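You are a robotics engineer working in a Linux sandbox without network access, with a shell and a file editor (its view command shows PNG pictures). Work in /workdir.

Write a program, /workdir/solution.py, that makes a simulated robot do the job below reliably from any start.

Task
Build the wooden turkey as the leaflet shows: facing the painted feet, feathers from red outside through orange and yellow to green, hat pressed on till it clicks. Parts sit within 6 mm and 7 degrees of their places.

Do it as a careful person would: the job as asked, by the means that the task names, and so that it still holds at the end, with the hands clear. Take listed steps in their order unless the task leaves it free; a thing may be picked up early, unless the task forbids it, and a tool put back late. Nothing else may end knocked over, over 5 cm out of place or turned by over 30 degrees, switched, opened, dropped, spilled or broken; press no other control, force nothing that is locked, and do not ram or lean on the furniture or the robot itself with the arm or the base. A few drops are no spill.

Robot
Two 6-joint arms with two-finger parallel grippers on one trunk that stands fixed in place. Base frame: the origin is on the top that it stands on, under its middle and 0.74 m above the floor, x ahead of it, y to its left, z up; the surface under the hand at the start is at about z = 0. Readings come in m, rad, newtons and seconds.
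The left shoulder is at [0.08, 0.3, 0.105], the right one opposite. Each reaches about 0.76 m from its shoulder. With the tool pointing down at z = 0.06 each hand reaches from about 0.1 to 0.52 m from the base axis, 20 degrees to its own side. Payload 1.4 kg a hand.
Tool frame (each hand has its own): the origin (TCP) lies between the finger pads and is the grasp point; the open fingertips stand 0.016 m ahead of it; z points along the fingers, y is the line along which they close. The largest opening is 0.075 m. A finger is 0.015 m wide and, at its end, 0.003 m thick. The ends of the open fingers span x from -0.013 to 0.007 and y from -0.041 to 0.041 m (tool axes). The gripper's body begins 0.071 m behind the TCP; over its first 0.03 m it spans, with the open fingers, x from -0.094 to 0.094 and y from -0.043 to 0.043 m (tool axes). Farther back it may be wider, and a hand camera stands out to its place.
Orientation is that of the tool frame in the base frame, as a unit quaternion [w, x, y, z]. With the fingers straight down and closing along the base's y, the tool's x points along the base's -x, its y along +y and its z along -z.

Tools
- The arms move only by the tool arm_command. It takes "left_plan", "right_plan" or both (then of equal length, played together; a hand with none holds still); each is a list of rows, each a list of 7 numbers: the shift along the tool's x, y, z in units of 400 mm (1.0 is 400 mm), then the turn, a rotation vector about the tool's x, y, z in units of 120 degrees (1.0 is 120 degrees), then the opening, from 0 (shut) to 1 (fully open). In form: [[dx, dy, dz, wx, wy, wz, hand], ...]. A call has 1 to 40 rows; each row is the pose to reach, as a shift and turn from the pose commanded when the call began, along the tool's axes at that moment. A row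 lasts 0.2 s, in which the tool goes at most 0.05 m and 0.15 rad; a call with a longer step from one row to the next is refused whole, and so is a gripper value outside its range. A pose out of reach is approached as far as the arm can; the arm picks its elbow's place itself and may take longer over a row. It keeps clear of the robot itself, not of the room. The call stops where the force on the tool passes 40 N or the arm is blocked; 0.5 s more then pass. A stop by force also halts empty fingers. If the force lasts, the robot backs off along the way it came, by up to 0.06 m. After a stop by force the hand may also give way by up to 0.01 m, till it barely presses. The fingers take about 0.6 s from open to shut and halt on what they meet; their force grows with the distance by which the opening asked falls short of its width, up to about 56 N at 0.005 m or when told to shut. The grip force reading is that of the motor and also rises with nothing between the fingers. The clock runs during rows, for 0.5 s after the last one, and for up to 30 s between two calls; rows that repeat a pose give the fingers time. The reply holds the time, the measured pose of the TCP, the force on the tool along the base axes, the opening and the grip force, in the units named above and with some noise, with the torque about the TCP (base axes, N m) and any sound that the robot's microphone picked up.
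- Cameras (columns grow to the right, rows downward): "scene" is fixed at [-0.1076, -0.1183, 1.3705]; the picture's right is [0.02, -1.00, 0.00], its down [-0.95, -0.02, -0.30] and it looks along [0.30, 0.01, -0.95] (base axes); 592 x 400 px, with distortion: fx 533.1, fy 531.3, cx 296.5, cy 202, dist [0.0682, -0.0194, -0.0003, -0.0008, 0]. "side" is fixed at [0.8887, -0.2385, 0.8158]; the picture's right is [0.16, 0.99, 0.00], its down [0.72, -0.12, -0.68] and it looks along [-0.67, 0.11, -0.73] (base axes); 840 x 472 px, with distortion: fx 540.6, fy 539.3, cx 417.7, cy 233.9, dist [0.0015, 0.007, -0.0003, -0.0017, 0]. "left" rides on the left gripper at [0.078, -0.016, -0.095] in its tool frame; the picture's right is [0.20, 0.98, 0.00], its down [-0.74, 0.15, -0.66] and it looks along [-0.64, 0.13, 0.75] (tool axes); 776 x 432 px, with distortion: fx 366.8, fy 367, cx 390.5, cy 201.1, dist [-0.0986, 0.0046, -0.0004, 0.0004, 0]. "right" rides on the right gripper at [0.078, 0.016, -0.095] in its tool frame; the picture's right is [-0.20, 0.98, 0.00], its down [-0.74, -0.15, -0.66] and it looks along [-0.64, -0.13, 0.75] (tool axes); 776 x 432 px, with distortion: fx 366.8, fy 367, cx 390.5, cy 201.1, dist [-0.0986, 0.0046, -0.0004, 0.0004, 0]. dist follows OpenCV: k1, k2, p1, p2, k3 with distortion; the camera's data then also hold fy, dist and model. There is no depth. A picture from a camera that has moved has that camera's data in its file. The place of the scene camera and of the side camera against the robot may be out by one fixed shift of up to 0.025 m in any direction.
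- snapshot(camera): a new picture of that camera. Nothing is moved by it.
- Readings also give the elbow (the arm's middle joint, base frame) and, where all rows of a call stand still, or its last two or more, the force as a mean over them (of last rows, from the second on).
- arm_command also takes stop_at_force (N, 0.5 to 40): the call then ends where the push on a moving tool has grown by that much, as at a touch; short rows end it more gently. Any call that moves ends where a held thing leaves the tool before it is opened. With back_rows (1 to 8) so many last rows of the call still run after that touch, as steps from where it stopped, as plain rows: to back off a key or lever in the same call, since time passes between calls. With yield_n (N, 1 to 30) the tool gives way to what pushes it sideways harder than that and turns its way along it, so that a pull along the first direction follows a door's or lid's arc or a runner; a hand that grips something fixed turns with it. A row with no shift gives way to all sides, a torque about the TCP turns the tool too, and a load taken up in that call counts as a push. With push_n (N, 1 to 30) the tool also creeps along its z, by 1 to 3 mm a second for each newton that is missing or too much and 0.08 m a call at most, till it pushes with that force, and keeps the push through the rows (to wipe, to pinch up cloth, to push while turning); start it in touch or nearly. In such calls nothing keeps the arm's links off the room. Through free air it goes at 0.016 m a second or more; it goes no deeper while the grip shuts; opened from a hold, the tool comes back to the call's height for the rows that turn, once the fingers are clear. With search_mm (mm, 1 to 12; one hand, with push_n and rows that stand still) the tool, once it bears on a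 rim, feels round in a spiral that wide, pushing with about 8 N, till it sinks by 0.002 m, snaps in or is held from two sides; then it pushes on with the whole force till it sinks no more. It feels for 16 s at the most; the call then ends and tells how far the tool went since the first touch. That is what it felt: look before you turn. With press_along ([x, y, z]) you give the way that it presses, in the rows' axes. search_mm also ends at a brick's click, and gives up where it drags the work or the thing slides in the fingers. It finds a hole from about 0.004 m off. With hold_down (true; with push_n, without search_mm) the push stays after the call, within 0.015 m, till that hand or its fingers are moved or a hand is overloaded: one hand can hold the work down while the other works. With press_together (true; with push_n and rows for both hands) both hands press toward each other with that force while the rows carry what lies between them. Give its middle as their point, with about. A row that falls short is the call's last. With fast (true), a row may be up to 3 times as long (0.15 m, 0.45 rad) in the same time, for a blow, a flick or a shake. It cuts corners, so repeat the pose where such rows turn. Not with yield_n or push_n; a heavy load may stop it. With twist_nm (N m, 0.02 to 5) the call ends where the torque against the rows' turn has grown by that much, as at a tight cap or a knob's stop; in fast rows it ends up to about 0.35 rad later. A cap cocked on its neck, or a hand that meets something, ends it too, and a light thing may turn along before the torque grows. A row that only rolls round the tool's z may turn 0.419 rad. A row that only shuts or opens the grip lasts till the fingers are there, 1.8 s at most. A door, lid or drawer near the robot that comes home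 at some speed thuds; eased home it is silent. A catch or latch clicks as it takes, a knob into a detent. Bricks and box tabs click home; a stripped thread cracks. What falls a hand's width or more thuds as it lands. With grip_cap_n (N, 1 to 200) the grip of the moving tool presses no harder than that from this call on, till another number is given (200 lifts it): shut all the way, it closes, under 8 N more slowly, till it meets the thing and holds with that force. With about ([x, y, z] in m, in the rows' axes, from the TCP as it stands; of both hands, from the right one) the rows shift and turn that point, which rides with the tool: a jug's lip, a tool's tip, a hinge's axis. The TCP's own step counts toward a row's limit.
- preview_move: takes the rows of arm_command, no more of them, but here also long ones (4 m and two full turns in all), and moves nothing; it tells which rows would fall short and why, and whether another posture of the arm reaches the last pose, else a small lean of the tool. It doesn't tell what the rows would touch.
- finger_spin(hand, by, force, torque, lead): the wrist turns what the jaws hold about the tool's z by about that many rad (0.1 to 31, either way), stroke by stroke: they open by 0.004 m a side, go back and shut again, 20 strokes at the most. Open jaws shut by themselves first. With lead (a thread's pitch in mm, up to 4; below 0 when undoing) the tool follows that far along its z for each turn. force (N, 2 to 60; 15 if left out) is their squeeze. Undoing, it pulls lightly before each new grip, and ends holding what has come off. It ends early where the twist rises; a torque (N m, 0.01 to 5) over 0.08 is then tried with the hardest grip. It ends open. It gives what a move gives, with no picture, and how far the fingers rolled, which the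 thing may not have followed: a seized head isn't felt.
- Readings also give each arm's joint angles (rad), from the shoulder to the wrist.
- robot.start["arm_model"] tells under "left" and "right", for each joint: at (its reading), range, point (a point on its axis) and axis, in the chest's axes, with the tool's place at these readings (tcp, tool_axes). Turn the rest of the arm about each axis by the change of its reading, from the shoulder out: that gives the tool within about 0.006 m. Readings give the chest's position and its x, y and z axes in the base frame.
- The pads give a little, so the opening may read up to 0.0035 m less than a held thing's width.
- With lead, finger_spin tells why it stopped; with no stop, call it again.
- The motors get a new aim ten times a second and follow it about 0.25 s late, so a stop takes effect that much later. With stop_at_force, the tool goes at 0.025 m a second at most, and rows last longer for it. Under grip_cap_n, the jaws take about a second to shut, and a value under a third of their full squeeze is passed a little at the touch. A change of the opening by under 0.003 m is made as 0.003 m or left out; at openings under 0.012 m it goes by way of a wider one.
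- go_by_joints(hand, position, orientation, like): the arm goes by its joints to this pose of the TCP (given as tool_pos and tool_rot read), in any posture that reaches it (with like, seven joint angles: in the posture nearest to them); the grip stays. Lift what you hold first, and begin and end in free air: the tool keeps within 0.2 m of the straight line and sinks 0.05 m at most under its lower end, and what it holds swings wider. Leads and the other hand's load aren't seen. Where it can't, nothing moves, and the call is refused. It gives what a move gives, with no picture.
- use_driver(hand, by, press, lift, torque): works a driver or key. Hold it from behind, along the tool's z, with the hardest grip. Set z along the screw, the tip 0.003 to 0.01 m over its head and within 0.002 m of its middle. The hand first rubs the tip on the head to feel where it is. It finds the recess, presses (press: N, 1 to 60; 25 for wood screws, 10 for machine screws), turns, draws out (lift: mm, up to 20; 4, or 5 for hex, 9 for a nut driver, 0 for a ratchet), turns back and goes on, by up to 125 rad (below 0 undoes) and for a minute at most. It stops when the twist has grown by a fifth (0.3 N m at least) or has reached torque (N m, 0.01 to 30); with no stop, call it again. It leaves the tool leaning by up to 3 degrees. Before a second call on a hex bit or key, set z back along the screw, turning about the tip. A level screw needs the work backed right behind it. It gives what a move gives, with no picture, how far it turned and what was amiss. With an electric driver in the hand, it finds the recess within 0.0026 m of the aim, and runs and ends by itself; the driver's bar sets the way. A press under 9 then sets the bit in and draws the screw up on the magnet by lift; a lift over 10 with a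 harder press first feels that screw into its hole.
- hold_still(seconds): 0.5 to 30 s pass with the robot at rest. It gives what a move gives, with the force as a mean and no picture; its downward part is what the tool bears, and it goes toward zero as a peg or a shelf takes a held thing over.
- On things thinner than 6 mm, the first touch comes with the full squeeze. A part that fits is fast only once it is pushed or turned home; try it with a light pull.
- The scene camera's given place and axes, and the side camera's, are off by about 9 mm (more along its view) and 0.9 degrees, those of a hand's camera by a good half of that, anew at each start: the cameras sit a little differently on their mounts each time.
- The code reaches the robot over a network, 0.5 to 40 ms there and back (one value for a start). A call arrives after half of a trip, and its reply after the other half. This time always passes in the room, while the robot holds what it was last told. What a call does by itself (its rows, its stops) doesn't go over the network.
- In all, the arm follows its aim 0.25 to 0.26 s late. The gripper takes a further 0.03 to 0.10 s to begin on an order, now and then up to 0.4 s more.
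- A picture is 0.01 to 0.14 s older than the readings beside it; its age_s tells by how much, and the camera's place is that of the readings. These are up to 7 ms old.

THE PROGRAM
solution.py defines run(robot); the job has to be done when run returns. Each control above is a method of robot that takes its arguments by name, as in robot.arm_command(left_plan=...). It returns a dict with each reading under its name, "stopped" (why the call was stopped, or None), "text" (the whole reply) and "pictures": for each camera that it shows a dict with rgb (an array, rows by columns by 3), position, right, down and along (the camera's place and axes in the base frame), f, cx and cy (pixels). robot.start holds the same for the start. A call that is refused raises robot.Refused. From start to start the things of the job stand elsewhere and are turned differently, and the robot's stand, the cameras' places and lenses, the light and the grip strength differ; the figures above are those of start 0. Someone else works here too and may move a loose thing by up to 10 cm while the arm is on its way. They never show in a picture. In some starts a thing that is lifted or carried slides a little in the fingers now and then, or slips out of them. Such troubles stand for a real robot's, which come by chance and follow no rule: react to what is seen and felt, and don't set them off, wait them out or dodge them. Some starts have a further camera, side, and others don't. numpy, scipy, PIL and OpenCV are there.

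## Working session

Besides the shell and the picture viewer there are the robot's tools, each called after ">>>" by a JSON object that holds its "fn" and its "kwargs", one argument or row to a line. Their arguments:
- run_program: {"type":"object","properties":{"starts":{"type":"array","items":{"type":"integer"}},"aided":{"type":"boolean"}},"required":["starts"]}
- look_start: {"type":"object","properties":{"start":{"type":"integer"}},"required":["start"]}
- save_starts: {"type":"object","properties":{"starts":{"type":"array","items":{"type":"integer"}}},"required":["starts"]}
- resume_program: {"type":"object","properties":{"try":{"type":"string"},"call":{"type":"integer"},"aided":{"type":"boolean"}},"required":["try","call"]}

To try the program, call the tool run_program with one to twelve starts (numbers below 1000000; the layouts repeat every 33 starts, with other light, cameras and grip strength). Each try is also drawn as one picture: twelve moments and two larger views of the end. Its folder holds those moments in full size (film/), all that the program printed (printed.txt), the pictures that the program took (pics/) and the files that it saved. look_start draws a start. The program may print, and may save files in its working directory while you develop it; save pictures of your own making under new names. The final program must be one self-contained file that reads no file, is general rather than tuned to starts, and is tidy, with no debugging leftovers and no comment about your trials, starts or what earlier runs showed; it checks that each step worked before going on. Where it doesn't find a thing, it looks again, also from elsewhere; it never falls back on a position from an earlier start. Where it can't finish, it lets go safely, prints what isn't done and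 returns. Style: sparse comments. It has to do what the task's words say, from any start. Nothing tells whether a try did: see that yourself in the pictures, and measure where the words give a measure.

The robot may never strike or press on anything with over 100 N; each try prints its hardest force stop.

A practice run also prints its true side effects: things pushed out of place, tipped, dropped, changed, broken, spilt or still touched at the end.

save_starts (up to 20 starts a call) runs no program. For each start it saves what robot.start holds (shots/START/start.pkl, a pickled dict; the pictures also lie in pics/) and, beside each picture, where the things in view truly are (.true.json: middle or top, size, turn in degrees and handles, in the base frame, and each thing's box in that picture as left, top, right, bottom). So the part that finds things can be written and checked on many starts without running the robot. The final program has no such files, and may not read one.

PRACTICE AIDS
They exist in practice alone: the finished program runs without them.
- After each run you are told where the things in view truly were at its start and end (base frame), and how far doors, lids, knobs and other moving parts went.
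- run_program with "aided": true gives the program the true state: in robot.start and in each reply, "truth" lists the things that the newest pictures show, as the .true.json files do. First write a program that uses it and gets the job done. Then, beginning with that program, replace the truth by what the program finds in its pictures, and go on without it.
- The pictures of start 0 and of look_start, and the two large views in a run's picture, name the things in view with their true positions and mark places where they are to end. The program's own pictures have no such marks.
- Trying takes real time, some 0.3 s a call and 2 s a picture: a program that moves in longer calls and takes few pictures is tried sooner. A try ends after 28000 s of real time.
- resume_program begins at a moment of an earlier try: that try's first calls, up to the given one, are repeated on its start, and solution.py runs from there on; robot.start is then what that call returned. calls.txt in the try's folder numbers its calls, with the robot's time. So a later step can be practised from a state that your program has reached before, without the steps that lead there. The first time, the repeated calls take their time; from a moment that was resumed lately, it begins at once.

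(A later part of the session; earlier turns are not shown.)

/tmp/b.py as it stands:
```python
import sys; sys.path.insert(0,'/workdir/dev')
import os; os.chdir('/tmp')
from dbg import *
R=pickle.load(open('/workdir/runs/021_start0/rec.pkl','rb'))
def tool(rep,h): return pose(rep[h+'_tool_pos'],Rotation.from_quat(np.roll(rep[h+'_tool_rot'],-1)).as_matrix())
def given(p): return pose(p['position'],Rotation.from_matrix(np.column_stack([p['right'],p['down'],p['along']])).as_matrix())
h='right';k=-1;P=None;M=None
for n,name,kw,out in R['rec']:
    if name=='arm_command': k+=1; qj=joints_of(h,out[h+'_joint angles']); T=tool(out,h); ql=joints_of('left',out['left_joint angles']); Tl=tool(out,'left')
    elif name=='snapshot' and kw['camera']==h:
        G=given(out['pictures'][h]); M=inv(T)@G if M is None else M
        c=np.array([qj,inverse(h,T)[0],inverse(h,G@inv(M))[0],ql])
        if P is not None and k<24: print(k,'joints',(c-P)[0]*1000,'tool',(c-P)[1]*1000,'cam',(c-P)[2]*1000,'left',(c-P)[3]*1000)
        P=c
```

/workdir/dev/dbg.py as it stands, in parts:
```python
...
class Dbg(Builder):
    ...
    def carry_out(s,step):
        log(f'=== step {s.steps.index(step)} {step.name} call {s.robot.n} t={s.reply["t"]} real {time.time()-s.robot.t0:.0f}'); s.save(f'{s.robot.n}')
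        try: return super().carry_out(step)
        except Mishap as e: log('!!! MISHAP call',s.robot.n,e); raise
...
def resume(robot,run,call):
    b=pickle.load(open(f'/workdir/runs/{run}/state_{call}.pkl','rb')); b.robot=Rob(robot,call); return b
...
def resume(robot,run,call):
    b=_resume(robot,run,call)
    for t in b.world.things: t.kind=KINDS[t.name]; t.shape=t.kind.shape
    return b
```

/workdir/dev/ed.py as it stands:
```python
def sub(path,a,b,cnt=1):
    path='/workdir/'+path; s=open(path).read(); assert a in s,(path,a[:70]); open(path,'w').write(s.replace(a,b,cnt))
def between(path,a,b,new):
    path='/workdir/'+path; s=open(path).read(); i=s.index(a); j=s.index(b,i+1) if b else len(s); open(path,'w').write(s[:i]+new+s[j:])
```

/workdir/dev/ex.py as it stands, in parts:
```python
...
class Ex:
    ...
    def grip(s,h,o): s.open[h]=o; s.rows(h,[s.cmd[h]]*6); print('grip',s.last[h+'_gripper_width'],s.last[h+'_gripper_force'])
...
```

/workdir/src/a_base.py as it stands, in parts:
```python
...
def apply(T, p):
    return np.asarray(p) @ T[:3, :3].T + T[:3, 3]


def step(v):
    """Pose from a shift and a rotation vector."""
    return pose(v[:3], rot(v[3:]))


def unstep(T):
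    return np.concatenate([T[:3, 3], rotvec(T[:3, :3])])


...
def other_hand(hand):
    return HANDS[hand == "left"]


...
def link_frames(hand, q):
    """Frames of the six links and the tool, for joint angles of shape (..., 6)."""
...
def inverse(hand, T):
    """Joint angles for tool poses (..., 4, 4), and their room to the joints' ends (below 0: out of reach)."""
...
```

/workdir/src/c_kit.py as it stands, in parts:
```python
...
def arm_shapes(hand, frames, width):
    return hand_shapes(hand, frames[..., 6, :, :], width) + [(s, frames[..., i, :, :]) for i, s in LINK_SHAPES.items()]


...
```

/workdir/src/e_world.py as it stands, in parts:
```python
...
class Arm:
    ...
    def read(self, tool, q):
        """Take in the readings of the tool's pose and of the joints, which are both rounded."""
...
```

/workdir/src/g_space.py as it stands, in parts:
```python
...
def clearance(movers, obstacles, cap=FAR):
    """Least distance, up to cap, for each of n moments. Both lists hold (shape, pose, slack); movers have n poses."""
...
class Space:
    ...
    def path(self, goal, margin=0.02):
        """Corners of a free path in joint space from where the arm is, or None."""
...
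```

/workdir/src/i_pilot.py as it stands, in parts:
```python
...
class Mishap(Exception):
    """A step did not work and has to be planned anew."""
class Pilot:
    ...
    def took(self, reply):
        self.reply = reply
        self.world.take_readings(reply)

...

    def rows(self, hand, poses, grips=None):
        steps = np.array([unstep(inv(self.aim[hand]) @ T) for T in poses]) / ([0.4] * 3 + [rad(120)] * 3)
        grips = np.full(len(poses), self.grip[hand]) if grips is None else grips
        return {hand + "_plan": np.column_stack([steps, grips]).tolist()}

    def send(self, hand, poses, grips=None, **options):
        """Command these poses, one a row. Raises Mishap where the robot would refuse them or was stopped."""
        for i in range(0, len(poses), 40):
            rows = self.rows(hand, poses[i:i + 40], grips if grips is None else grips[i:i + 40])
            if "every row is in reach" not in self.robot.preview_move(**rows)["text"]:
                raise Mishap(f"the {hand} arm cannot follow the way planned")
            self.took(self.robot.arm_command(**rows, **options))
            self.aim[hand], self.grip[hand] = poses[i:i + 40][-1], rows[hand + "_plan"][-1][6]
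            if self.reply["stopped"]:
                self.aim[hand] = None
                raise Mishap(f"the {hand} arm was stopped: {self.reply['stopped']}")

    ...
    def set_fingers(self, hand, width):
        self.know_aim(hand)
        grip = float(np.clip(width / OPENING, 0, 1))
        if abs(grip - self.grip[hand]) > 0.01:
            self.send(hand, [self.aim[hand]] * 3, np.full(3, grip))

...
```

```bash
cd /workdir; cat dev/dbg.py dev/r2.py dev/ed.py dev/L dev/tr_.py dev/p1.py
```

```text
"""dev-only wrappers: logging, overlays, recording"""
import sys; sys.path.insert(0,'/workdir/src'); sys.path.insert(0,'/workdir/dev')
from j_job import *
import j_job,pickle,time,os,traceback,functools
from dv import overlay,compare,tname
np.set_printoptions(precision=1,suppress=True,linewidth=250)
LOG=open('log.txt','a')
def log(*a): print(*a,file=LOG,flush=True)
class Rob:
    def __init__(s,robot,n=0): s.r=robot; s.start=robot.start; s.Refused=robot.Refused; s.n=n; s.rec=[]; s.t0=time.time(); s.spent=0; s.truth=robot.start.get('truth')
    def __getattr__(s,name):
        f=getattr(s.r,name)
        def call(**kw):
            t=time.time(); s.n+=1
            try: out=f(**kw)
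            except s.Refused as e: log('  REFUSED',s.n,name,str(e)[:400]); raise
            s.spent+=time.time()-t
            if name=='preview_move':
                if 'every row' not in out['text']: log('  PREVIEW',out['text'][:400])
            elif name!='snapshot':
                extra=[l for l in out['text'].split('\n') if not l.startswith(('left_','right_','chest','t:','left joints allow','right joints allow'))]
                if out['stopped'] or extra: log('  REPLY',s.n,out['stopped'],'|',' / '.join(extra)[:500])
            if name!='preview_move': s.rec.append((s.n,name,kw,out))
            if name=='snapshot' and out.get('truth'): s.truth=out['truth']
            return out
        return call
class Dbg(Builder):
    pics=True
    def look(s,camera,*a,**k):
        s.world.last={}
        v=super().look(camera,*a,**k); n=s.robot.n
        log(f'  look {n} {camera}',' '.join(f"{t.name}{'+' if r else '-' if r is False else '?'}{s.world.last[t]}" for t,r in s.seen.items() if s.world.last.get(t) and (not r or isinstance(t.parent,Arm) or s.world.last[t].count('(')>1 and int(s.world.last[t][1:].split('/')[0])<62)),f'[{sum(bool(r) for r in s.seen.values())} seen]')
        if s.pics: cv2.imwrite(f'v{n:04d}_{camera}.jpg',overlay(s.world,v,1.5),[1,85])
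        return v
    def carry_out(s,step):
        log(f'=== step {s.steps.index(step)} {step.name} call {s.robot.n} t={s.reply["t"]} real {time.time()-s.robot.t0:.0f}'); s.save(f'{s.robot.n}')
        try: return super().carry_out(step)
        except Mishap as e: log('!!! MISHAP call',s.robot.n,e); raise
    def follow(s,hand,legs,pace,touching=False):
        cm,ex,run=s.commands(hand,np.concatenate(legs)); super().follow(hand,legs,pace,touching); a=s.arms[hand]
        if not touching: print(hand,*(cm[-1]-a.q),*run,*a.torques,*gravity_torques(link_frames(hand,a.q)),*(ex-a.q),file=open('lags.txt','a'))
    def save(s,tag):
        r=s.robot; s.robot=None; rep=s.reply; s.reply={k:v for k,v in rep.items() if k!='pictures'}
        pickle.dump(s,open(f'state_{tag}.pkl','wb')); s.robot=r; s.reply=rep
def hd(h): return f'{h.hand} at {h.grasp.pose[:3,3]*1000} z{(h.grasp.pose[:3,2]*10).round()} w{h.grasp.width*1000:.0f} open{h.opening*1000:.0f} cost{h.cost:.1f}'
def traced(name,fmt):
    f=getattr(Builder,name,None)
    if f is None: return
    def g(s,*a,**k):
        log(f' > {name} call {s.robot.n}',fmt(s,*a,**k)); return f(s,*a,**k)
    setattr(Dbg,name,g)
traced('pick',lambda s,t,h:f'{t.name} {hd(h)}')
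traced('hand_over',lambda s,t,m:f'{t.name} to {hd(m.taker)} site {m.site[:3,3]*1000}')
traced('seat',lambda s,st,t,h:f'{t.name} {hd(h)}')
traced('hunt',lambda s,*a:str([t.name for t in s.world.things if not t.found]))
for n in ('set_down','feel_in','press_hat','let_go','recover','inspect','helper_view'): traced(n,lambda s,*a,**k:'')
if hasattr(Builder,'tip_offset'):
    def tip_offset(s,step,thing):
        o=Builder.tip_offset(s,step,thing); arm=thing.parent
        R=(inv(step.pose())@thing.pose())[:3,:3]; R=min((R@t[:3,:3] for t in thing.kind.turns),key=lambda r:-np.trace(r))
        log(f'    tip call {s.robot.n}',o*1000,'rot',np.degrees(rotvec(R)),'sd',np.sqrt(np.diag(s.tip_doubt(step,thing)))*1000,'F',s.reply.get(getattr(arm,'hand','left')+'_wrist_force'))
        return o
    Dbg.tip_offset=tip_offset
_fit=World.fit
def fit(s,view,thing):
    f=_fit(s,view,thing)
    if not hasattr(s,'last'): s.last={}
    if f.size>=10: s.last[thing]=s.last.get(thing,'')+f'({f.support*100:.0f}/{f.painted*100:.0f},{f.size:.0f},s{f.stray:.0f},x{f.surprise:.0f})'
    return f
World.fit=fit
_find=Finder.find
def find(s,thing,*a,**k):
    old=thing.middle() if thing.found else None; r=_find(s,thing,*a,**k)
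    if r and (old is not None or s.view.name in HANDS): log(f'  found {thing.name} in {s.view.name} at',thing.middle()*1000,'was',None if old is None else old*1000)
    return r
Finder.find=find
def report(b,truth):
    out,W=compare(b.world,truth)
    log('missing',[t.name for t in b.world.things if not t.found],' '.join(f'{t.name}{e[0]}{e[1]:.1f},{e[2]:.1f}' for t,e in out.items() if np.abs(e[0]).max()>2.5 or abs(e[1])>3 or abs(e[2])>3))
def dump(b): pickle.dump(dict(start=b.robot.start,rec=b.robot.rec),open('rec.pkl','wb'))
def resume(robot,run,call):
    b=pickle.load(open(f'/workdir/runs/{run}/state_{call}.pkl','rb')); b.robot=Rob(robot,call); return b
_sf=World.see_fingers
def see_fingers(s,view,arm):
    before=inv(s.cameras[view.name].pose())@arm.pose(); f=_sf(s,view,arm)
    if f.size: log(f'    fingers {arm.hand} in {view.name} ({f.support*100:.0f}/{f.painted*100:.0f},{f.size:.0f},s{f.stray:.0f},x{f.surprise:.0f}) moved',unstep(inv(before)@inv(s.cameras[view.name].pose())@arm.pose())*1000)
    return f
World.see_fingers=see_fingers
_resume=resume
def resume(robot,run,call):
    b=_resume(robot,run,call)
    for t in b.world.things: t.kind=KINDS[t.name]; t.shape=t.kind.shape
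    return b
"""replay a recorded run's calls from a saved state with the present code: r2.py run state_call upto [state_run]"""
import os,sys; os.makedirs('/tmp/rp',exist_ok=True); run=sys.argv[1]; call=int(sys.argv[2]); upto=int(sys.argv[3]); os.chdir('/tmp/rp'); os.system('rm -f /tmp/rp/*')
sys.path.insert(0,'/workdir/dev')
from dbg import *
R=pickle.load(open(f'/workdir/runs/{run}/rec.pkl','rb'))
class Done(Exception): pass
class Fake:
    """answers with the recorded replies, whatever is asked"""
    start=R['start']; Refused=KeyError
    def __init__(s): s.rec=[r for r in R['rec'] if call<r[0]<=upto]
    def __getattr__(s,name):
        def f(**kw):
            if name=='preview_move': return {'text':'every row is in reach'}
            if not s.rec: raise Done
            n,nm,k,out=s.rec.pop(0)
            if nm!=name: print('diverged at',n,nm,name); raise Done
            return out
        return f
b=resume(Fake(),sys.argv[4] if len(sys.argv)>4 else run,call)
try:
    for st in b.steps:
        if not st.done(): b.carry_out(st)
except (Done,Mishap): pass
print(open('log.txt').read())
def sub(path,a,b,cnt=1):
    path='/workdir/'+path; s=open(path).read(); assert a in s,(path,a[:70]); open(path,'w').write(s.replace(a,b,cnt))
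def between(path,a,b,new):
    path='/workdir/'+path; s=open(path).read(); i=s.index(a); j=s.index(b,i+1) if b else len(s); open(path,'w').write(s[:i]+new+s[j:])
#!/bin/bash
cd /workdir/runs; d=${1:-$(ls | tail -1)}; echo $d; cut -c1-${W:-200} $d*/log.txt
import json,os,pickle,numpy as np
ss=sorted(int(s) for s in os.listdir('../shots'))
def things(s):
    best=[]
    for c in ['scene','side','left','right']:
        f=f'../shots/{s}/pics/000_{c}.true.json'
        if not os.path.exists(f): continue
        for t in json.load(open(f))['things']:
            if not any(b['name']==t['name'] and b['centre']==t['centre'] for b in best): best.append(t)
    return best
if __name__=='__main__':
  for n in ['turkey stand','turkey body','turkey head','turkey hat','parts holder','feather holder']:
    print(n)
    print(' | '.join(f"{s}:{t['centre'][0]:.2f},{t['centre'][1]:.2f},{t['centre'][2]:.3f} y{t['yaw']:.0f} t{t['tilt']}" for s in ss for t in things(s) if t['name']==n))
  print(set((t['name'],tuple(t['size'])) for s in ss for t in things(s)))
from dv import *
from h_plan import *
import tr_
def true_world(s):
    S=pickle.load(open(f'../shots/{s}/start.pkl','rb')); w=World(S); T=tr_.things(s)
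    for u in T:
        t=[t for t in w.named(tname(u)) if not t.found][0]
        R=rot(Z*rad(u['yaw']))
        if u['tilt']>30: R=R@rot(X*rad(-90 if t.name=='head' and u['tilt']>88 else u['tilt']))
        t.reset(None,pose(u['centre'],R)@pose(-t.shape.middle),spread(1,1)); t.found=True
    if not w.named('rack')[0].found:
        t=w.named('rack')[0]; t.reset(None,w.named('tail')[0].pose()@inv(at(-40,75,26)),spread(1,1)); t.found=True
    if not w.named('quiver')[0].found:
        t=w.named('quiver')[0]; g=w.named('green')[0].pose(); t.reset(None,g@inv(at(-54,-42,21)),spread(1,1)); t.found=True
    if not w.named('leaflet')[0].found:
        t=w.named('leaflet')[0]; c=w.named('stand')[0].middle(); t.reset(None,pose([max(0.6,c[0]+0.27),c[1],0],rot(-Z*rad(90))),spread(1,1)); t.found=True
    for h,a in w.arms.items(): a.read(forward(h,PARKED))
    return w
if __name__=='__main__':
  for s in map(int,sys.argv[1:]) if len(sys.argv)>1 else tr_.ss:
    w=true_world(s); st=w.named('stand')[0].pose(); t0=time.time(); line=f'{s:2d} ({st[0,3]:.2f},{st[1,3]:.2f},{math.degrees(math.atan2(st[1,0],st[0,0])):.0f})'
    for name,owner,so in build_steps(w):
        t=[t for t in w.named(name) if not t.placed][0]
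        r=Router(w,t,Site(t,owner.pose()@so,True,True)); h,c=r.first_hold(Site(t,t.pose(),name not in('body','head','hat')))
        if h is None: line+=f' {name[:2]}:NONE({len(r.ends["left"])},{len(r.ends["right"])})'
        else:
            d=h.grasp in r.ends[h.hand] and abs(c-(h.cost+r.ends[h.hand][h.grasp].cost-h.grasp.cost))<1e-6
            line+=f' {name[:2]}:{h.hand[0].upper()}{"" if d else ">"}{"e" if abs(h.grasp.pose[1,1])<0.5 else ""}{c:.1f}'
        t.reset(owner,so,t.play()); t.placed=True
    print(line,f'{time.time()-t0:.0f}s',flush=True)
```

```bash
cd /workdir; W=420 dev/L 025; tail -5 runs/025_start0/calls.txt | cut -c1-400; ls runs/025_start0
```

```text
025
=== step 3 wing call 132 t=150.6 real 0
 > pick call 132 wing right at [ 4.  0. 21.] z[  0.   0. -10.] w6 open36 cost0.2
  look 135 right  [3 seen]
  look 138 right  [3 seen]
  look 145 right wing+(95/80,64,s1,x1) [3 seen]
 > hand_over call 145 wing to left at [48.  0. 14.] z[-7.  0.  7.] w6 open30 cost2.5 site [377.5  47.6 242.3]
  PREVIEW right hand would fall short: row 28 (row 28: joint 4 at its end (1 is at the shoulder); short by 0.02 m and 3.77 rad; another posture of the arm reaches the last pose)
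!!! MISHAP call 148 the right arm cannot follow the way planned
time 15.266131162643433 13.993175745010376 148 165.7
144 164.0 s arm_command
145 164.0 s snapshot
146 164.3 s preview_move
147 165.7 s arm_command
148 165.9 s preview_move
calls.txt
film
film.png
lags.txt
log.txt
pics
printed.txt
rec.pkl
solution.py
state_132.pkl
state_148.pkl
v0135_right.jpg
v0138_right.jpg
v0145_right.jpg
```

```bash
cd /workdir/dev; cat > /tmp/a.py <<'E'
import os; os.makedirs('/tmp/rp',exist_ok=True); os.chdir('/tmp/rp')
import sys; sys.path.insert(0,'/workdir/dev')
from dbg import *
np.set_printoptions(precision=2)
R=pickle.load(open('/workdir/runs/025_start0/rec.pkl','rb'))
class Done(Exception): pass
class Fake:
    start=R['start']; Refused=KeyError
    def __init__(s): s.rec=list(R['rec'])
    def __getattr__(s,name):
        def f(**kw):
            if name=='preview_move':
                if len(s.rec)<2:
                    for h in HANDS:
                        if h+'_plan' in kw:
                            print('preview',h)
                            for i,r in enumerate(kw[h+'_plan']):
                                T=b.aim[h]@step(np.array(r[:6])*([0.4]*3+[rad(120)]*3)); q,room=inverse(h,T); print(i+1,q,room, np.array(r[3:6])*120)
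                return {'text':'every row is in reach'}
            if not s.rec: raise Done
            n,nm,k,out=s.rec.pop(0)
            return out
        return f
b=resume(Fake(),'024_start0',132)
try: b.carry_out(b.steps[3])
except Done: pass
E
python /tmp/a.py | tail -48
```

```text
preview left
1 [ 0.   -0.75  1.85  1.19 -0.01 -0.01] 0.18524609733741818 [0. 0. 0.]
2 [ 0.   -0.75  1.85  1.19 -0.01 -0.01] 0.18524609733741818 [0. 0. 0.]
3 [ 0.   -0.75  1.85  1.19 -0.01 -0.01] 0.18524609733741818 [0. 0. 0.]
preview right
1 [-0.86  0.14  1.65  1.12 -0.04  0.76] 0.41328867118741486 [-4.92 -5.2  -0.32]
2 [-0.86  0.02  1.65  1.12 -0.04  0.76] 0.4146442288183614 [ -9.63 -10.17  -0.59]
3 [-0.86 -0.1   1.65  1.12 -0.04  0.76] 0.4159515964378182 [-14.34 -15.12  -0.85]
4 [-0.86 -0.22  1.65  1.12 -0.04  0.76] 0.417192316981315 [-19.03 -20.07  -1.11]
5 [-0.86 -0.23  1.65  1.12 -0.04  0.76] 0.41728709114588725 [-19.4  -20.46  -1.13]
6 [-0.86 -0.23  1.65  1.12 -0.04  0.76] 0.41728709114588725 [-19.4  -20.46  -1.13]
7 [-0.8  -0.23  1.69  1.05 -0.07  0.69] 0.4857515590213928 [-21.9  -20.25  -8.55]
8 [-0.74 -0.19  1.72  0.98 -0.09  0.62] 0.538613026962399 [-23.54 -19.55 -16.39]
9 [-0.68 -0.19  1.74  0.91 -0.12  0.55] 0.5517985312220082 [-26.31 -20.24 -23.69]
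10 [-0.62 -0.19  1.77  0.84 -0.14  0.49] 0.5649892162973402 [-29.15 -21.01 -30.96]
11 [-0.56 -0.19  1.8   0.77 -0.16  0.42] 0.5781852095673021 [-32.05 -21.86 -38.18]
12 [-0.5  -0.19  1.82  0.71 -0.19  0.36] 0.5913866345542376 [-35.05 -22.79 -45.33]
13 [-0.44 -0.19  1.85  0.64 -0.21  0.29] 0.6045936109527712 [-38.14 -23.83 -52.42]
14 [-0.38 -0.19  1.88  0.57 -0.23  0.23] 0.6178062546182266 [-41.34 -24.97 -59.41]
15 [-0.32 -0.19  1.9   0.5  -0.25  0.16] 0.6310246775092665 [-44.65 -26.23 -66.31]
16 [-0.26 -0.19  1.93  0.43 -0.28  0.09] 0.6447780743197851 [-48.25 -27.66 -73.35]
17 [-0.19 -0.19  1.96  0.36 -0.3   0.02] 0.6585379452544933 [-52.   -29.25 -80.23]
18 [-0.13 -0.19  1.98  0.29 -0.32 -0.04] 0.6723044509277702 [-55.92 -30.99 -86.95]
19 [-0.07 -0.19  2.01  0.22 -0.35 -0.11] 0.6860776488681597 [-60.04 -32.91 -93.45]
20 [-0.01 -0.18  2.04  0.15 -0.37 -0.18] 0.6998576387522959 [-64.37 -35.01 -99.72]
21 [ 0.05 -0.18  2.07  0.08 -0.39 -0.25] 0.7136445139300633 [ -68.92  -37.33 -105.71]
22 [ 0.12 -0.18  2.1   0.01 -0.42 -0.32] 0.7274383608776926 [ -73.72  -39.87 -111.39]
23 [ 0.18 -0.18  2.12 -0.06 -0.44 -0.39] 0.7412393113312032 [ -78.78  -42.66 -116.7 ]
24 [ 0.24 -0.18  2.15 -0.13 -0.47 -0.46] 0.7550473842800813 [ -84.12  -45.71 -121.59]
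25 [ 0.31 -0.18  2.18 -0.2  -0.49 -0.53] 0.7693941312465984 [ -89.98  -49.19 -126.15]
26 [ 0.37 -0.18  2.21 -0.28 -0.51 -0.6 ] 0.7837487061429507 [ -96.18  -53.01 -130.1 ]
27 [ 0.43 -0.18  2.24 -0.35 -0.54 -0.67] 0.7981111552511768 [-102.73  -57.19 -133.35]
28 [ 0.5  -0.18  2.27 -0.42 -0.56 -0.74] 0.7888660776745202 [103.56  58.33 128.27]
29 [ 0.56 -0.18  2.29 -0.49 -0.59 -0.81] 0.7601095137623832 [101.99  58.21 119.78]
30 [ 0.63 -0.18  2.32 -0.57 -0.61 -0.88] 0.7313372003655814 [100.55  58.24 111.23]
31 [ 0.69 -0.18  2.35 -0.64 -0.64 -0.95] 0.702549054624797 [ 99.24  58.41 102.62]
32 [ 0.73 -0.18  2.37 -0.68 -0.65 -0.99] 0.6876157049498732 [98.61 58.55 98.14]
33 [ 0.73 -0.18  2.37 -0.68 -0.65 -0.99] 0.6876157049498732 [98.61 58.55 98.14]
```

```bash
cd /workdir/dev; python - <<'E'
from ed import *
between('src/i_pilot.py','        for i in range(0, len(poses), 40):','            if self.reply["stopped"]:','''        while len(poses):
            count = next((i for i, T in enumerate(poses[:40]) if gap(self.aim[hand], T)[1] > 2.8), 40)
            rows = self.rows(hand, poses[:count], grip)
            if "every row is in reach" not in self.robot.preview_move(**rows)["text"]:
                raise Mishap(f"the {hand} arm cannot follow the way planned")
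            self.took(self.robot.arm_command(**rows))
            self.aim[hand], poses = poses[:count][-1], poses[count:]
''')
between('src/i_pilot.py','    def rows(self','        while len(poses):','''    def send(self, hand, poses):
        """Command these poses, one a row. Raises Mishap where the robot cannot follow them or is stopped."""
''')
sub('src/i_pilot.py','            rows = self.rows(hand, poses[:count], grip)\n','''            steps = np.array([unstep(inv(self.aim[hand]) @ T) for T in poses[:count]]) / ([0.4] * 3 + [rad(120)] * 3)
            rows = {hand + "_plan": [row + [self.grip[hand]] for row in steps.tolist()]}
''')
sub('src/i_pilot.py','''            self.send(hand, [self.aim[hand]] * 3, np.full(3, grip))''','''            self.grip[hand] = grip
            self.send(hand, [self.aim[hand]] * 3)''')
E
cd ..; sed -n 36,62p src/i_pilot.py
```

```text
    def took(self, reply):
        self.reply = reply
        self.world.take_readings(reply)

    def know_aim(self, hand):
        """Rows count from the commanded pose, which stops and presses change: set it anew."""
        if self.aim[hand] is None:
            T = forward(hand, self.arms[hand].q)
            self.took(self.robot.go_by_joints(hand=hand, position=T[:3, 3].tolist(),
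                                              orientation=np.roll(Rotation.from_matrix(T[:3, :3]).as_quat(), 1).tolist()))
            self.aim[hand] = T

    def send(self, hand, poses):
        """Command these poses, one a row. Raises Mishap where the robot cannot follow them or is stopped."""
        while len(poses):
            count = next((i for i, T in enumerate(poses[:40]) if gap(self.aim[hand], T)[1] > 2.8), 40)
            steps = np.array([unstep(inv(self.aim[hand]) @ T) for T in poses[:count]]) / ([0.4] * 3 + [rad(120)] * 3)
            rows = {hand + "_plan": [row + [self.grip[hand]] for row in steps.tolist()]}
            if "every row is in reach" not in self.robot.preview_move(**rows)["text"]:
                raise Mishap(f"the {hand} arm cannot follow the way planned")
            self.took(self.robot.arm_command(**rows))
            self.aim[hand], poses = poses[:count][-1], poses[count:]
            if self.reply["stopped"]:
                self.aim[hand] = None
                raise Mishap(f"the {hand} arm was stopped: {self.reply['stopped']}")

    def commands(self, hand, Q):
```

>>> {"fn": "resume_program", "kwargs": {
  "try": "024_start0",
  "call": 132
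}}

```text
start 0: the program ran to its end; ended at 302 s after 152 calls; force stops 0; side effects: tk head is still touched; picture: runs/026_start0/film.png
truly, at the start (base frame, m): turkey stand middle [0.328, -0.109, 0.013], turned 173.0 degrees; tail block middle [0.464, -0.456, 0.069], turned -95.0 degrees; turkey body middle [0.202, -0.429, 0.053], turned 127.0 degrees; turkey wing middle [0.316, -0.429, 0.032], turned 85.0 degrees; turkey wing middle [0.306, -0.537, 0.032], turned -95.0 degrees; turkey head middle [0.15, -0.488, 0.009], turned 29.0 degrees; red feather middle [0.235, 0.199, 0.076], turned -117.0 degrees; orange feather middle [0.351, 0.231, 0.076], turned -117.0 degrees; yellow feather middle [0.279, 0.086, 0.076], turned -117.0 degrees; green feather middle [0.253, 0.244, 0.076], turned -117.0 degrees; yellow feather middle [0.327, 0.183, 0.076], turned -117.0 degrees; orange feather middle [0.21, 0.151, 0.076], turned -117.0 degrees; red feather middle [0.303, 0.134, 0.076], turned -117.0 degrees; turkey hat middle [0.17, -0.149, 0.015], turned 123.0 degrees; feather holder middle [0.272, 0.18, 0.011], turned -117.0 degrees; parts holder middle [0.386, -0.49, 0.013], turned -95.0 degrees
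truly, at the end (base frame, m): turkey stand middle [0.328, -0.109, 0.013], turned 173.0 degrees; tail block middle [0.323, -0.153, 0.069], turned -8.0 degrees; turkey body middle [0.33, -0.094, 0.065], turned 173.0 degrees; turkey wing middle [0.27, -0.087, 0.079], turned 173.0 degrees; turkey wing middle [0.39, -0.102, 0.079], turned -7.0 degrees; turkey head middle [0.356, 0.103, 0.28], turned 97.0 degrees; red feather middle [0.235, 0.199, 0.076], turned -117.0 degrees; orange feather middle [0.351, 0.231, 0.076], turned -117.0 degrees; yellow feather middle [0.279, 0.086, 0.076], turned -117.0 degrees; green feather middle [0.253, 0.244, 0.076], turned -117.0 degrees; yellow feather middle [0.327, 0.183, 0.076], turned -117.0 degrees; orange feather middle [0.21, 0.151, 0.076], turned -117.0 degrees; red feather middle [0.303, 0.134, 0.076], turned -117.0 degrees; turkey hat middle [0.17, -0.149, 0.015], turned 123.0 degrees; feather holder middle [0.272, 0.18, 0.011], turned -117.0 degrees; turkey leaflet middle [0.643, -0.107, 0.133], turned -89.0 degrees
```

```bash
cd /workdir; W=260 dev/L
```

```text
026_start0
=== step 3 wing call 132 t=150.6 real 0
 > pick call 132 wing right at [ 4.  0. 21.] z[  0.   0. -10.] w6 open36 cost0.2
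  look 135 right  [3 seen]
  look 138 right  [3 seen]
  look 145 right wing+(94/79,69,s1,x2) [3 seen]
 > hand_over call 145 wing to left at [48.  0. 14.] z[5. 0. 9.] w6 open30 cost2.3 site [214.2  65.1 413.9]
    fingers left in right (59/54,72,s7,x3) moved [ 0.  0.  0.  0.  0. -0.]
  look 154 right wing+(93/91,69,s1,x0) [1 seen]
    fingers right in left (31/27,45,s9,x1) moved [ 0.  0. -0.  0. -0. -0.]
  look 155 left wing+(85/82,113,s10,x3) [1 seen]
    fingers left in right (66/62,51,s2,x12) moved [ 0.4 -1.2  2.6  0.9  3.4 -1.3]
  look 158 right wing+(93/93,69,s0,x0) [1 seen]
    fingers right in left (64/61,32,s2,x1) moved [ 0.4 -0.1 -0.4 -0.6 -1.6  0.2]
  look 159 left wing+(72/60,119,s2,x6)(71/60,119,s2,x4)(87/74,120,s6,x2) [1 seen]
    fingers right in left (68/68,26,s4,x2) moved [-0.  0. -0.  0. -0. -0.]
  look 168 left wing+(84/72,130,s2,x1) [1 seen]
 > hand_over call 170 wing to right at [-3.  0. 19.] z[ 9.  0. -5.] w6 open30 cost3.5 site [458.6 111.4 282.6]
  look 177 left wing+(88/87,130,s1,x2) [1 seen]
    fingers left in right (81/79,74,s5,x8) moved [ 0.8  2.9  4.4 -0.8  8.5 -5.8]
  look 178 right wing+(91/91,111,s1,x7) [2 seen]
    fingers right in left (79/77,104,s5,x3) moved [-0.6  0.3 -0.4 -2.5 -3.5  2.7]
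  look 181 left wing+(87/87,129,s1,x1) [1 seen]
    fingers left in right (73/73,74,s1,x0) moved [ 0.1 -0.   0.1  0.   0.4  0.1]
  look 182 right wing+(90/90,124,s1,x3) [1 seen]
    fingers left in right (71/71,164,s4,x6) moved [ 0.6 -0.1  1.6 -3.   2.  -3.8]
  look 195 right wing+(92/89,101,s1,x2) [1 seen]
 > seat call 197 wing right at [-3.9 -0.1 18.4] z[ 9.  0. -5.] w6 open36 cost2.0
  look 200 right wing+(84/84,101,s1,x1) [5 seen]
    tip call 200 [-3.9 -3.8 17. ] rot [ 0.1  0.  -0.2] sd [0.6 0.2 0.2] F [-3.6, -1.3, -1.9]
    tip call 202 [6.6 0.4 1.5] rot [ 0.2  0.3 -0.5] sd [0.8 0.7 0.7] F [5.0, 1.2, 1.9]
    tip call 204 [1.9 1.7 1.7] rot [0.5 0.2 0.2] sd [0.9 0.8 0.7] F [3.4, 1.2, 1.7]
    tip call 206 [ 2.8 -0.2  1.4] rot [-0.4 -0.  -0.6] sd [0.9 0.8 0.8] F [3.5, 1.0, 1.7]
    tip call 208 [0.1 1.3 0.5] rot [-0.   0.4 -0.1] sd [0.9 0.8 0.8] F [3.8, 0.8, 1.0]
  look 209 right wing+(95/92,100,s0,x1) [5 seen]
    tip call 209 [0.5 0.3 0. ] rot [ 0.1  0.9 -0.2] sd [0.6 0.2 0.2] F [3.8, 0.8, 1.0]
    tip call 211 [ 0.3 -0.1 -5. ] rot [ 0.1  0.5 -0.4] sd [0.7 0.6 0.5] F [3.5, 0.2, 1.0]
    tip call 213 [-0.5  0.3 -8.8] rot [-0.1  0.2  0. ] sd [0.8 0.7 0.7] F [3.4, 1.4, 1.3]
    tip call 215 [  0.4   0.4 -19. ] rot [ 0.3 -0.6  0.2] sd [0.9 0.8 0.8] F [3.7, 0.5, 0.9]
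  look 217 right wing+(84/68,54,s0,x0) [5 seen]
    tip call 217 [  0.7  -0.5 -19.1] rot [ 0.2 -0.7 -0. ] sd [0.5 0.2 0.2] F [-0.1, 0.6, -0.2]
 > let_go call 217 
  look 222 right  [5 seen]
    tip call 222 [ -0.3   0.  -18.8] rot [ 0.8  1.8 -0.2] sd [0.3 0.2 0.2] F [0.2, 1.0, -0.3]
=== step 4 head call 222 t=240.2 real 117
 > pick call 222 head right at [ 0.  0. 52.] z[ 0. 10. -3.] w42 open72 cost1.3
  look 227 right  [2 seen]
  look 230 right  [2 seen]
  look 237 right head+(79/79,162,s3,x1) [2 seen]
 > hand_over call 237 head to left at [ 0.  0. 14.] z[ 0. -9.  5.] w20 open44 cost1.8 site [238.9   7.  355.4]
    fingers left in right (54/54,16,s4,x4) moved [ 0.  0.  0. -0. -0. -0.]
  look 246 right head+(78/78,169,s1,x1)(78/78,169,s1,x1)(76/76,179,s7,x0) [1 seen]
    fingers right in left (50/48,61,s3,x3) moved [ 0.  0.  0.  0. -0. -0.]
  look 247 left head+(93/77,146,s3,x3) [1 seen]
    fingers left in right (60/60,31,s2,x2) moved [ 0.2  0.3 -0.8 -1.8 -0.6  1.4]
  look 250 right head+(77/76,169,s1,x1)(77/76,169,s1,x1)(77/75,178,s7,x1) [1 seen]
    fingers right in left (62/59,61,s1,x2) moved [-0.1 -0.   0.2 -3.7  0.4  0.2]
  look 251 left head+(90/71,136,s1,x1) [1 seen]
    fingers right in left (42/42,61,s2,x4) moved [ 0.  0.  0.  0.  0. -0.]
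  look 260 left head+(89/64,94,s2,x1) [1 seen]
 > hand_over call 262 head to right at [-13.   0.  54.] z[-9.  0. -5.] w16 open40 cost2.5 site [352.3 114.1 296. ]
    fingers right in left (81/60,20,s3,x7) moved [-0.  0. -0. -0.  0. -0.]
  look 269 left rack?(58/19,10,s0,x0)(58/19,10,s0,x0) head+(91/78,93,s0,x0) [4 seen]
    fingers left in right (68/65,34,s3,x2) moved [-1.  -0.6  0.6 -1.4 -1.1 -2.6]
  look 270 right head+(94/93,85,s1,x7) [10 seen]
    fingers right in left (86/75,17,s1,x5) moved [-0.3 -0.7  1.4  3.9 -1.4  0.6]
  look 273 left rack?(50/25,12,s0,x0)(50/25,12,s0,x0) head+(94/78,94,s0,x0) [4 seen]
    fingers left in right (73/69,54,s2,x12) moved [-0.3  0.  -0.9 -2.2  6.7  2.2]
  look 274 right head+(97/94,104,s1,x2) [7 seen]
    fingers left in right (52/50,63,s4,x3) moved [ 0.  0. -0. -0. -0. -0.]
  look 283 right head+(93/93,140,s1,x1) [9 seen]
  PREVIEW left hand would fall short: row 11, 12, 13 (row 11: the arm would meet the other arm; short by 0.027 m and 0.122 rad; another posture of the arm reaches the last pose)
!!! MISHAP call 284 the left arm cannot follow the way planned
time 190.41637110710144 181.5103063583374 284 300.1
```

View /workdir/runs/026_start0/film.png

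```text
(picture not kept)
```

```bash
cd /workdir/dev; cat > /tmp/a.py <<'E'
import os; os.makedirs('/tmp/rp',exist_ok=True); os.chdir('/tmp/rp')
import sys; sys.path.insert(0,'/workdir/dev')
from dbg import *
np.set_printoptions(precision=2)
R=pickle.load(open('/workdir/runs/026_start0/rec.pkl','rb'))
class Done(Exception): pass
names='t0 t1 m0 m1 r0 r1 palm cam l1 l2 l3'.split()
class Fake:
    start=R['start']; Refused=KeyError
    def __init__(s): s.rec=[r for r in R['rec'] if r[0]>222]
    def __getattr__(s,name):
        def f(**kw):
            if name=='preview_move':
                    for h in HANDS:
                        if h+'_plan' in kw:
                            o=other_hand(h); O=arm_shapes(o,link_frames(o,b.arms[o].q),b.arms[o].width); out=[]
                            for i,r in enumerate(kw[h+'_plan']):
                                T=b.aim[h]@step(np.array(r[:6])*([0.4]*3+[rad(120)]*3)); q,room=inverse(h,T)
                                M=arm_shapes(h,link_frames(h,q[None]),b.arms[h].width)
                                D=np.array([[clearance([(s1,T1,0)],[(s2,T2,0)],0.1)[0] for s2,T2 in O] for s1,T1 in M])
                                D[:2]=1; D[:,:2]=1
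                                k=np.unravel_index(D.argmin(),D.shape); out.append(f'{D.min()*1000:.0f}:{names[k[0]]}-{names[k[1]]}' if D.min()<0.1 else '')
                            if any(out): print(h,b.robot.n,*out)
                    return {'text':'every row is in reach'}
            if not s.rec: raise Done
            n,nm,k,out=s.rec.pop(0)
            return out
        return f
b=resume(Fake(),'026_start0',222)
try: b.carry_out(b.steps[4])
except Done: pass
E
python /tmp/a.py | tail -48
```

```text
left 248  96:m0-m1 86:m0-m1 76:m0-m1 70:m0-m1 70:m0-m1
left 252 64:m0-m1 58:m0-m1 53:m0-m1 50:m0-m1 50:m0-m1
left 254 50:m0-m1 50:m0-m1 50:m0-m1
right 256 53:m1-m0 53:m1-m0 53:m1-m0
right 258 62:m1-m0 71:m1-m0 81:m1-m0 90:m0-m1 97:m0-m1 97:m0-m1
right 267           99:m0-r1 83:m0-r1 74:m0-r1 68:m0-r1 58:m0-m1 50:m0-m1 45:m0-m1 45:m0-m1
right 271 42:m0-m1 37:m0-m1 32:m0-m1 31:m0-m1 26:m0-m1 26:m0-m1
right 275 24:m0-m1 18:m0-m1 15:m0-m1 11:m0-m1 11:m0-m1 11:m0-m1
right 277 11:m0-m1 11:m0-m1 11:m0-m1
left 279 17:m1-m0 17:m1-m0 17:m1-m0
left 281 20:m1-m0 28:m1-m0 37:m1-m0 46:m1-m0 53:m1-m0 59:m1-m0 59:m1-m0
left 284 53:m0-m0 52:m0-m0 57:m0-r0 59:m0-palm 72:m0-palm 76:m1-l2 70:m1-l2 66:m1-l2 63:m1-l2 63:m1-l2 64:m0-l2 70:m0-l2 70:m0-l2 69:m1-l2 70:m1-l2 75:m1-l2 85:m1-l2 71:m1-cam 47:m1-cam 41:m1-cam 51:m1-cam 73:m0-cam 94:m0-cam        
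```

```bash
cd /workdir/dev; python - <<'E'
s=open('/tmp/a.py').read()
a=s.index("                                M=arm_shapes"); b=s.index("                            if any(out)")
s=s[:a]+'''                                def pts(F): return [F[1][:3,3],F[2][:3,3],F[3][:3,3],F[4][:3,3],apply(F[6],[-0.044,0,-0.08]),apply(F[6],[0,0,-0.07]),F[6][:3,3]]
                                A=pts(link_frames(h,q)); B=pts(link_frames(o,b.arms[o].q))
                                seg=lambda P:[np.linspace(p,q,20) for p,q in zip(P,P[1:])]
                                D=np.array([[np.linalg.norm(u[:,None]-v,axis=-1).min() for v in seg(B)] for u in seg(A)])
                                if b.robot.n==284 and 6<i<22 or b.robot.n in(254,277) and i==0: print(b.robot.n,i+1,(D.min(0)*1000).round(),(D.min(1)*1000).round())
'''+s[b:]
open('/tmp/b.py','w').write(s)
E
python /tmp/b.py | tail -48
```

```text
254 1 [424. 263. 201. 134.  96.  59.] [406. 236. 193. 107. 106.  59.]
277 1 [381. 222. 178.  93.  85.  29.] [314. 223. 194. 117.  88.  29.]
284 8 [166.  99. 156. 203. 202. 202.] [373. 312. 266. 182. 168.  99.]
284 9 [150. 104. 178. 229. 231. 231.] [370. 322. 271. 190. 169. 104.]
284 10 [141. 114. 204. 257. 257. 257.] [368. 331. 278. 200. 174. 114.]
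284 11 [141. 128. 232. 286. 280. 280.] [366. 339. 285. 214. 182. 128.]
284 12 [148. 143. 258. 313. 300. 300.] [364. 345. 293. 227. 191. 143.]
284 13 [148. 143. 258. 313. 300. 300.] [364. 345. 293. 227. 191. 143.]
284 14 [147. 130. 224. 278. 270. 270.] [367. 339. 289. 217. 184. 130.]
284 15 [160. 122. 193. 246. 242. 242.] [370. 333. 288. 212. 182. 122.]
284 16 [181. 119. 166. 217. 211. 211.] [373. 328. 289. 209. 184. 119.]
284 17 [207. 120. 147. 193. 178. 178.] [376. 323. 282. 209. 189. 120.]
284 18 [238. 128. 139. 172. 146. 146.] [378. 321. 273. 213. 178. 128.]
284 19 [270. 143. 144. 156. 120. 120.] [380. 321. 266. 204. 167. 120.]
284 20 [303. 162. 162. 146. 104. 104.] [381. 323. 262. 194. 159. 104.]
284 21 [337. 189. 187. 147. 103.  97.] [382. 327. 261. 188. 155.  97.]
284 22 [368. 219. 213. 159. 117.  94.] [382. 333. 263. 185. 158.  94.]
```

```bash
cd /workdir/dev; python - <<'E'
s=open('/tmp/b.py').read()
s=s.replace("            return out\n","            if nm=='arm_command': print(n,len(list(k.values())[0]),len(list(kw.values())[0]),np.abs(np.array(list(k.values())[0][-1])-list(kw.values())[0][-1]).max())\n            return out\n")
s=s.replace("(D.min(0)*1000).round(),(D.min(1)*1000).round())","q,T[:3,3],b.arms[o].q)")
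open('/tmp/c.py','w').write(s)
E
python /tmp/c.py | tail -26
```

```text
259 6 6 7.288440684316555e-15
262 21 21 4.440892098500626e-15
264 3 3 0.0
266 16 16 3.019806626980426e-14
268 18 18 2.5146551507759796e-14
272 6 6 1.9914625504213745e-14
276 6 6 1.086630785351872e-14
277 1 [ 0.59  0.46  1.19  0.96 -1.    1.88] [0.36 0.09 0.28] [-1.07 -0.37  2.39 -0.27 -1.    1.88]
278 3 3 0.0
280 3 3 0.0
282 7 7 4.831725297638201e-14
284 8 [-1.41 -0.25  1.75  0.2  -0.43  1.24] [ 0.23 -0.08  0.4 ] [ 0.59  0.48  1.18  0.96 -1.01  1.88]
284 9 [-1.43 -0.22  1.67  0.23 -0.34  1.17] [ 0.21 -0.09  0.41] [ 0.59  0.48  1.18  0.96 -1.01  1.88]
284 10 [-1.45 -0.2   1.59  0.27 -0.25  1.1 ] [ 0.19 -0.11  0.42] [ 0.59  0.48  1.18  0.96 -1.01  1.88]
284 11 [-1.47 -0.17  1.51  0.31 -0.15  1.03] [ 0.16 -0.12  0.44] [ 0.59  0.48  1.18  0.96 -1.01  1.88]
284 12 [-1.49 -0.15  1.44  0.34 -0.07  0.96] [ 0.14 -0.13  0.45] [ 0.59  0.48  1.18  0.96 -1.01  1.88]
284 13 [-1.49 -0.15  1.44  0.34 -0.07  0.96] [ 0.14 -0.13  0.45] [ 0.59  0.48  1.18  0.96 -1.01  1.88]
284 14 [-1.41 -0.19  1.49  0.37 -0.06  0.93] [ 0.17 -0.11  0.44] [ 0.59  0.48  1.18  0.96 -1.01  1.88]
284 15 [-1.33 -0.22  1.51  0.42 -0.06  0.87] [ 0.2  -0.09  0.43] [ 0.59  0.48  1.18  0.96 -1.01  1.88]
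284 16 [-1.25 -0.25  1.53  0.47 -0.06  0.82] [ 0.23 -0.07  0.42] [ 0.59  0.48  1.18  0.96 -1.01  1.88]
284 17 [-1.16 -0.29  1.55  0.52 -0.05  0.76] [ 0.25 -0.04  0.41] [ 0.59  0.48  1.18  0.96 -1.01  1.88]
284 18 [-1.07 -0.32  1.58  0.57 -0.05  0.7 ] [ 0.27 -0.01  0.4 ] [ 0.59  0.48  1.18  0.96 -1.01  1.88]
284 19 [-0.98 -0.36  1.6   0.62 -0.04  0.64] [0.29 0.02 0.39] [ 0.59  0.48  1.18  0.96 -1.01  1.88]
284 20 [-0.89 -0.4   1.62  0.67 -0.04  0.57] [0.3  0.05 0.38] [ 0.59  0.48  1.18  0.96 -1.01  1.88]
284 21 [-0.79 -0.44  1.65  0.73 -0.03  0.51] [0.31 0.09 0.36] [ 0.59  0.48  1.18  0.96 -1.01  1.88]
284 22 [-0.69 -0.48  1.67  0.79 -0.03  0.44] [0.31 0.12 0.35] [ 0.59  0.48  1.18  0.96 -1.01  1.88]
```

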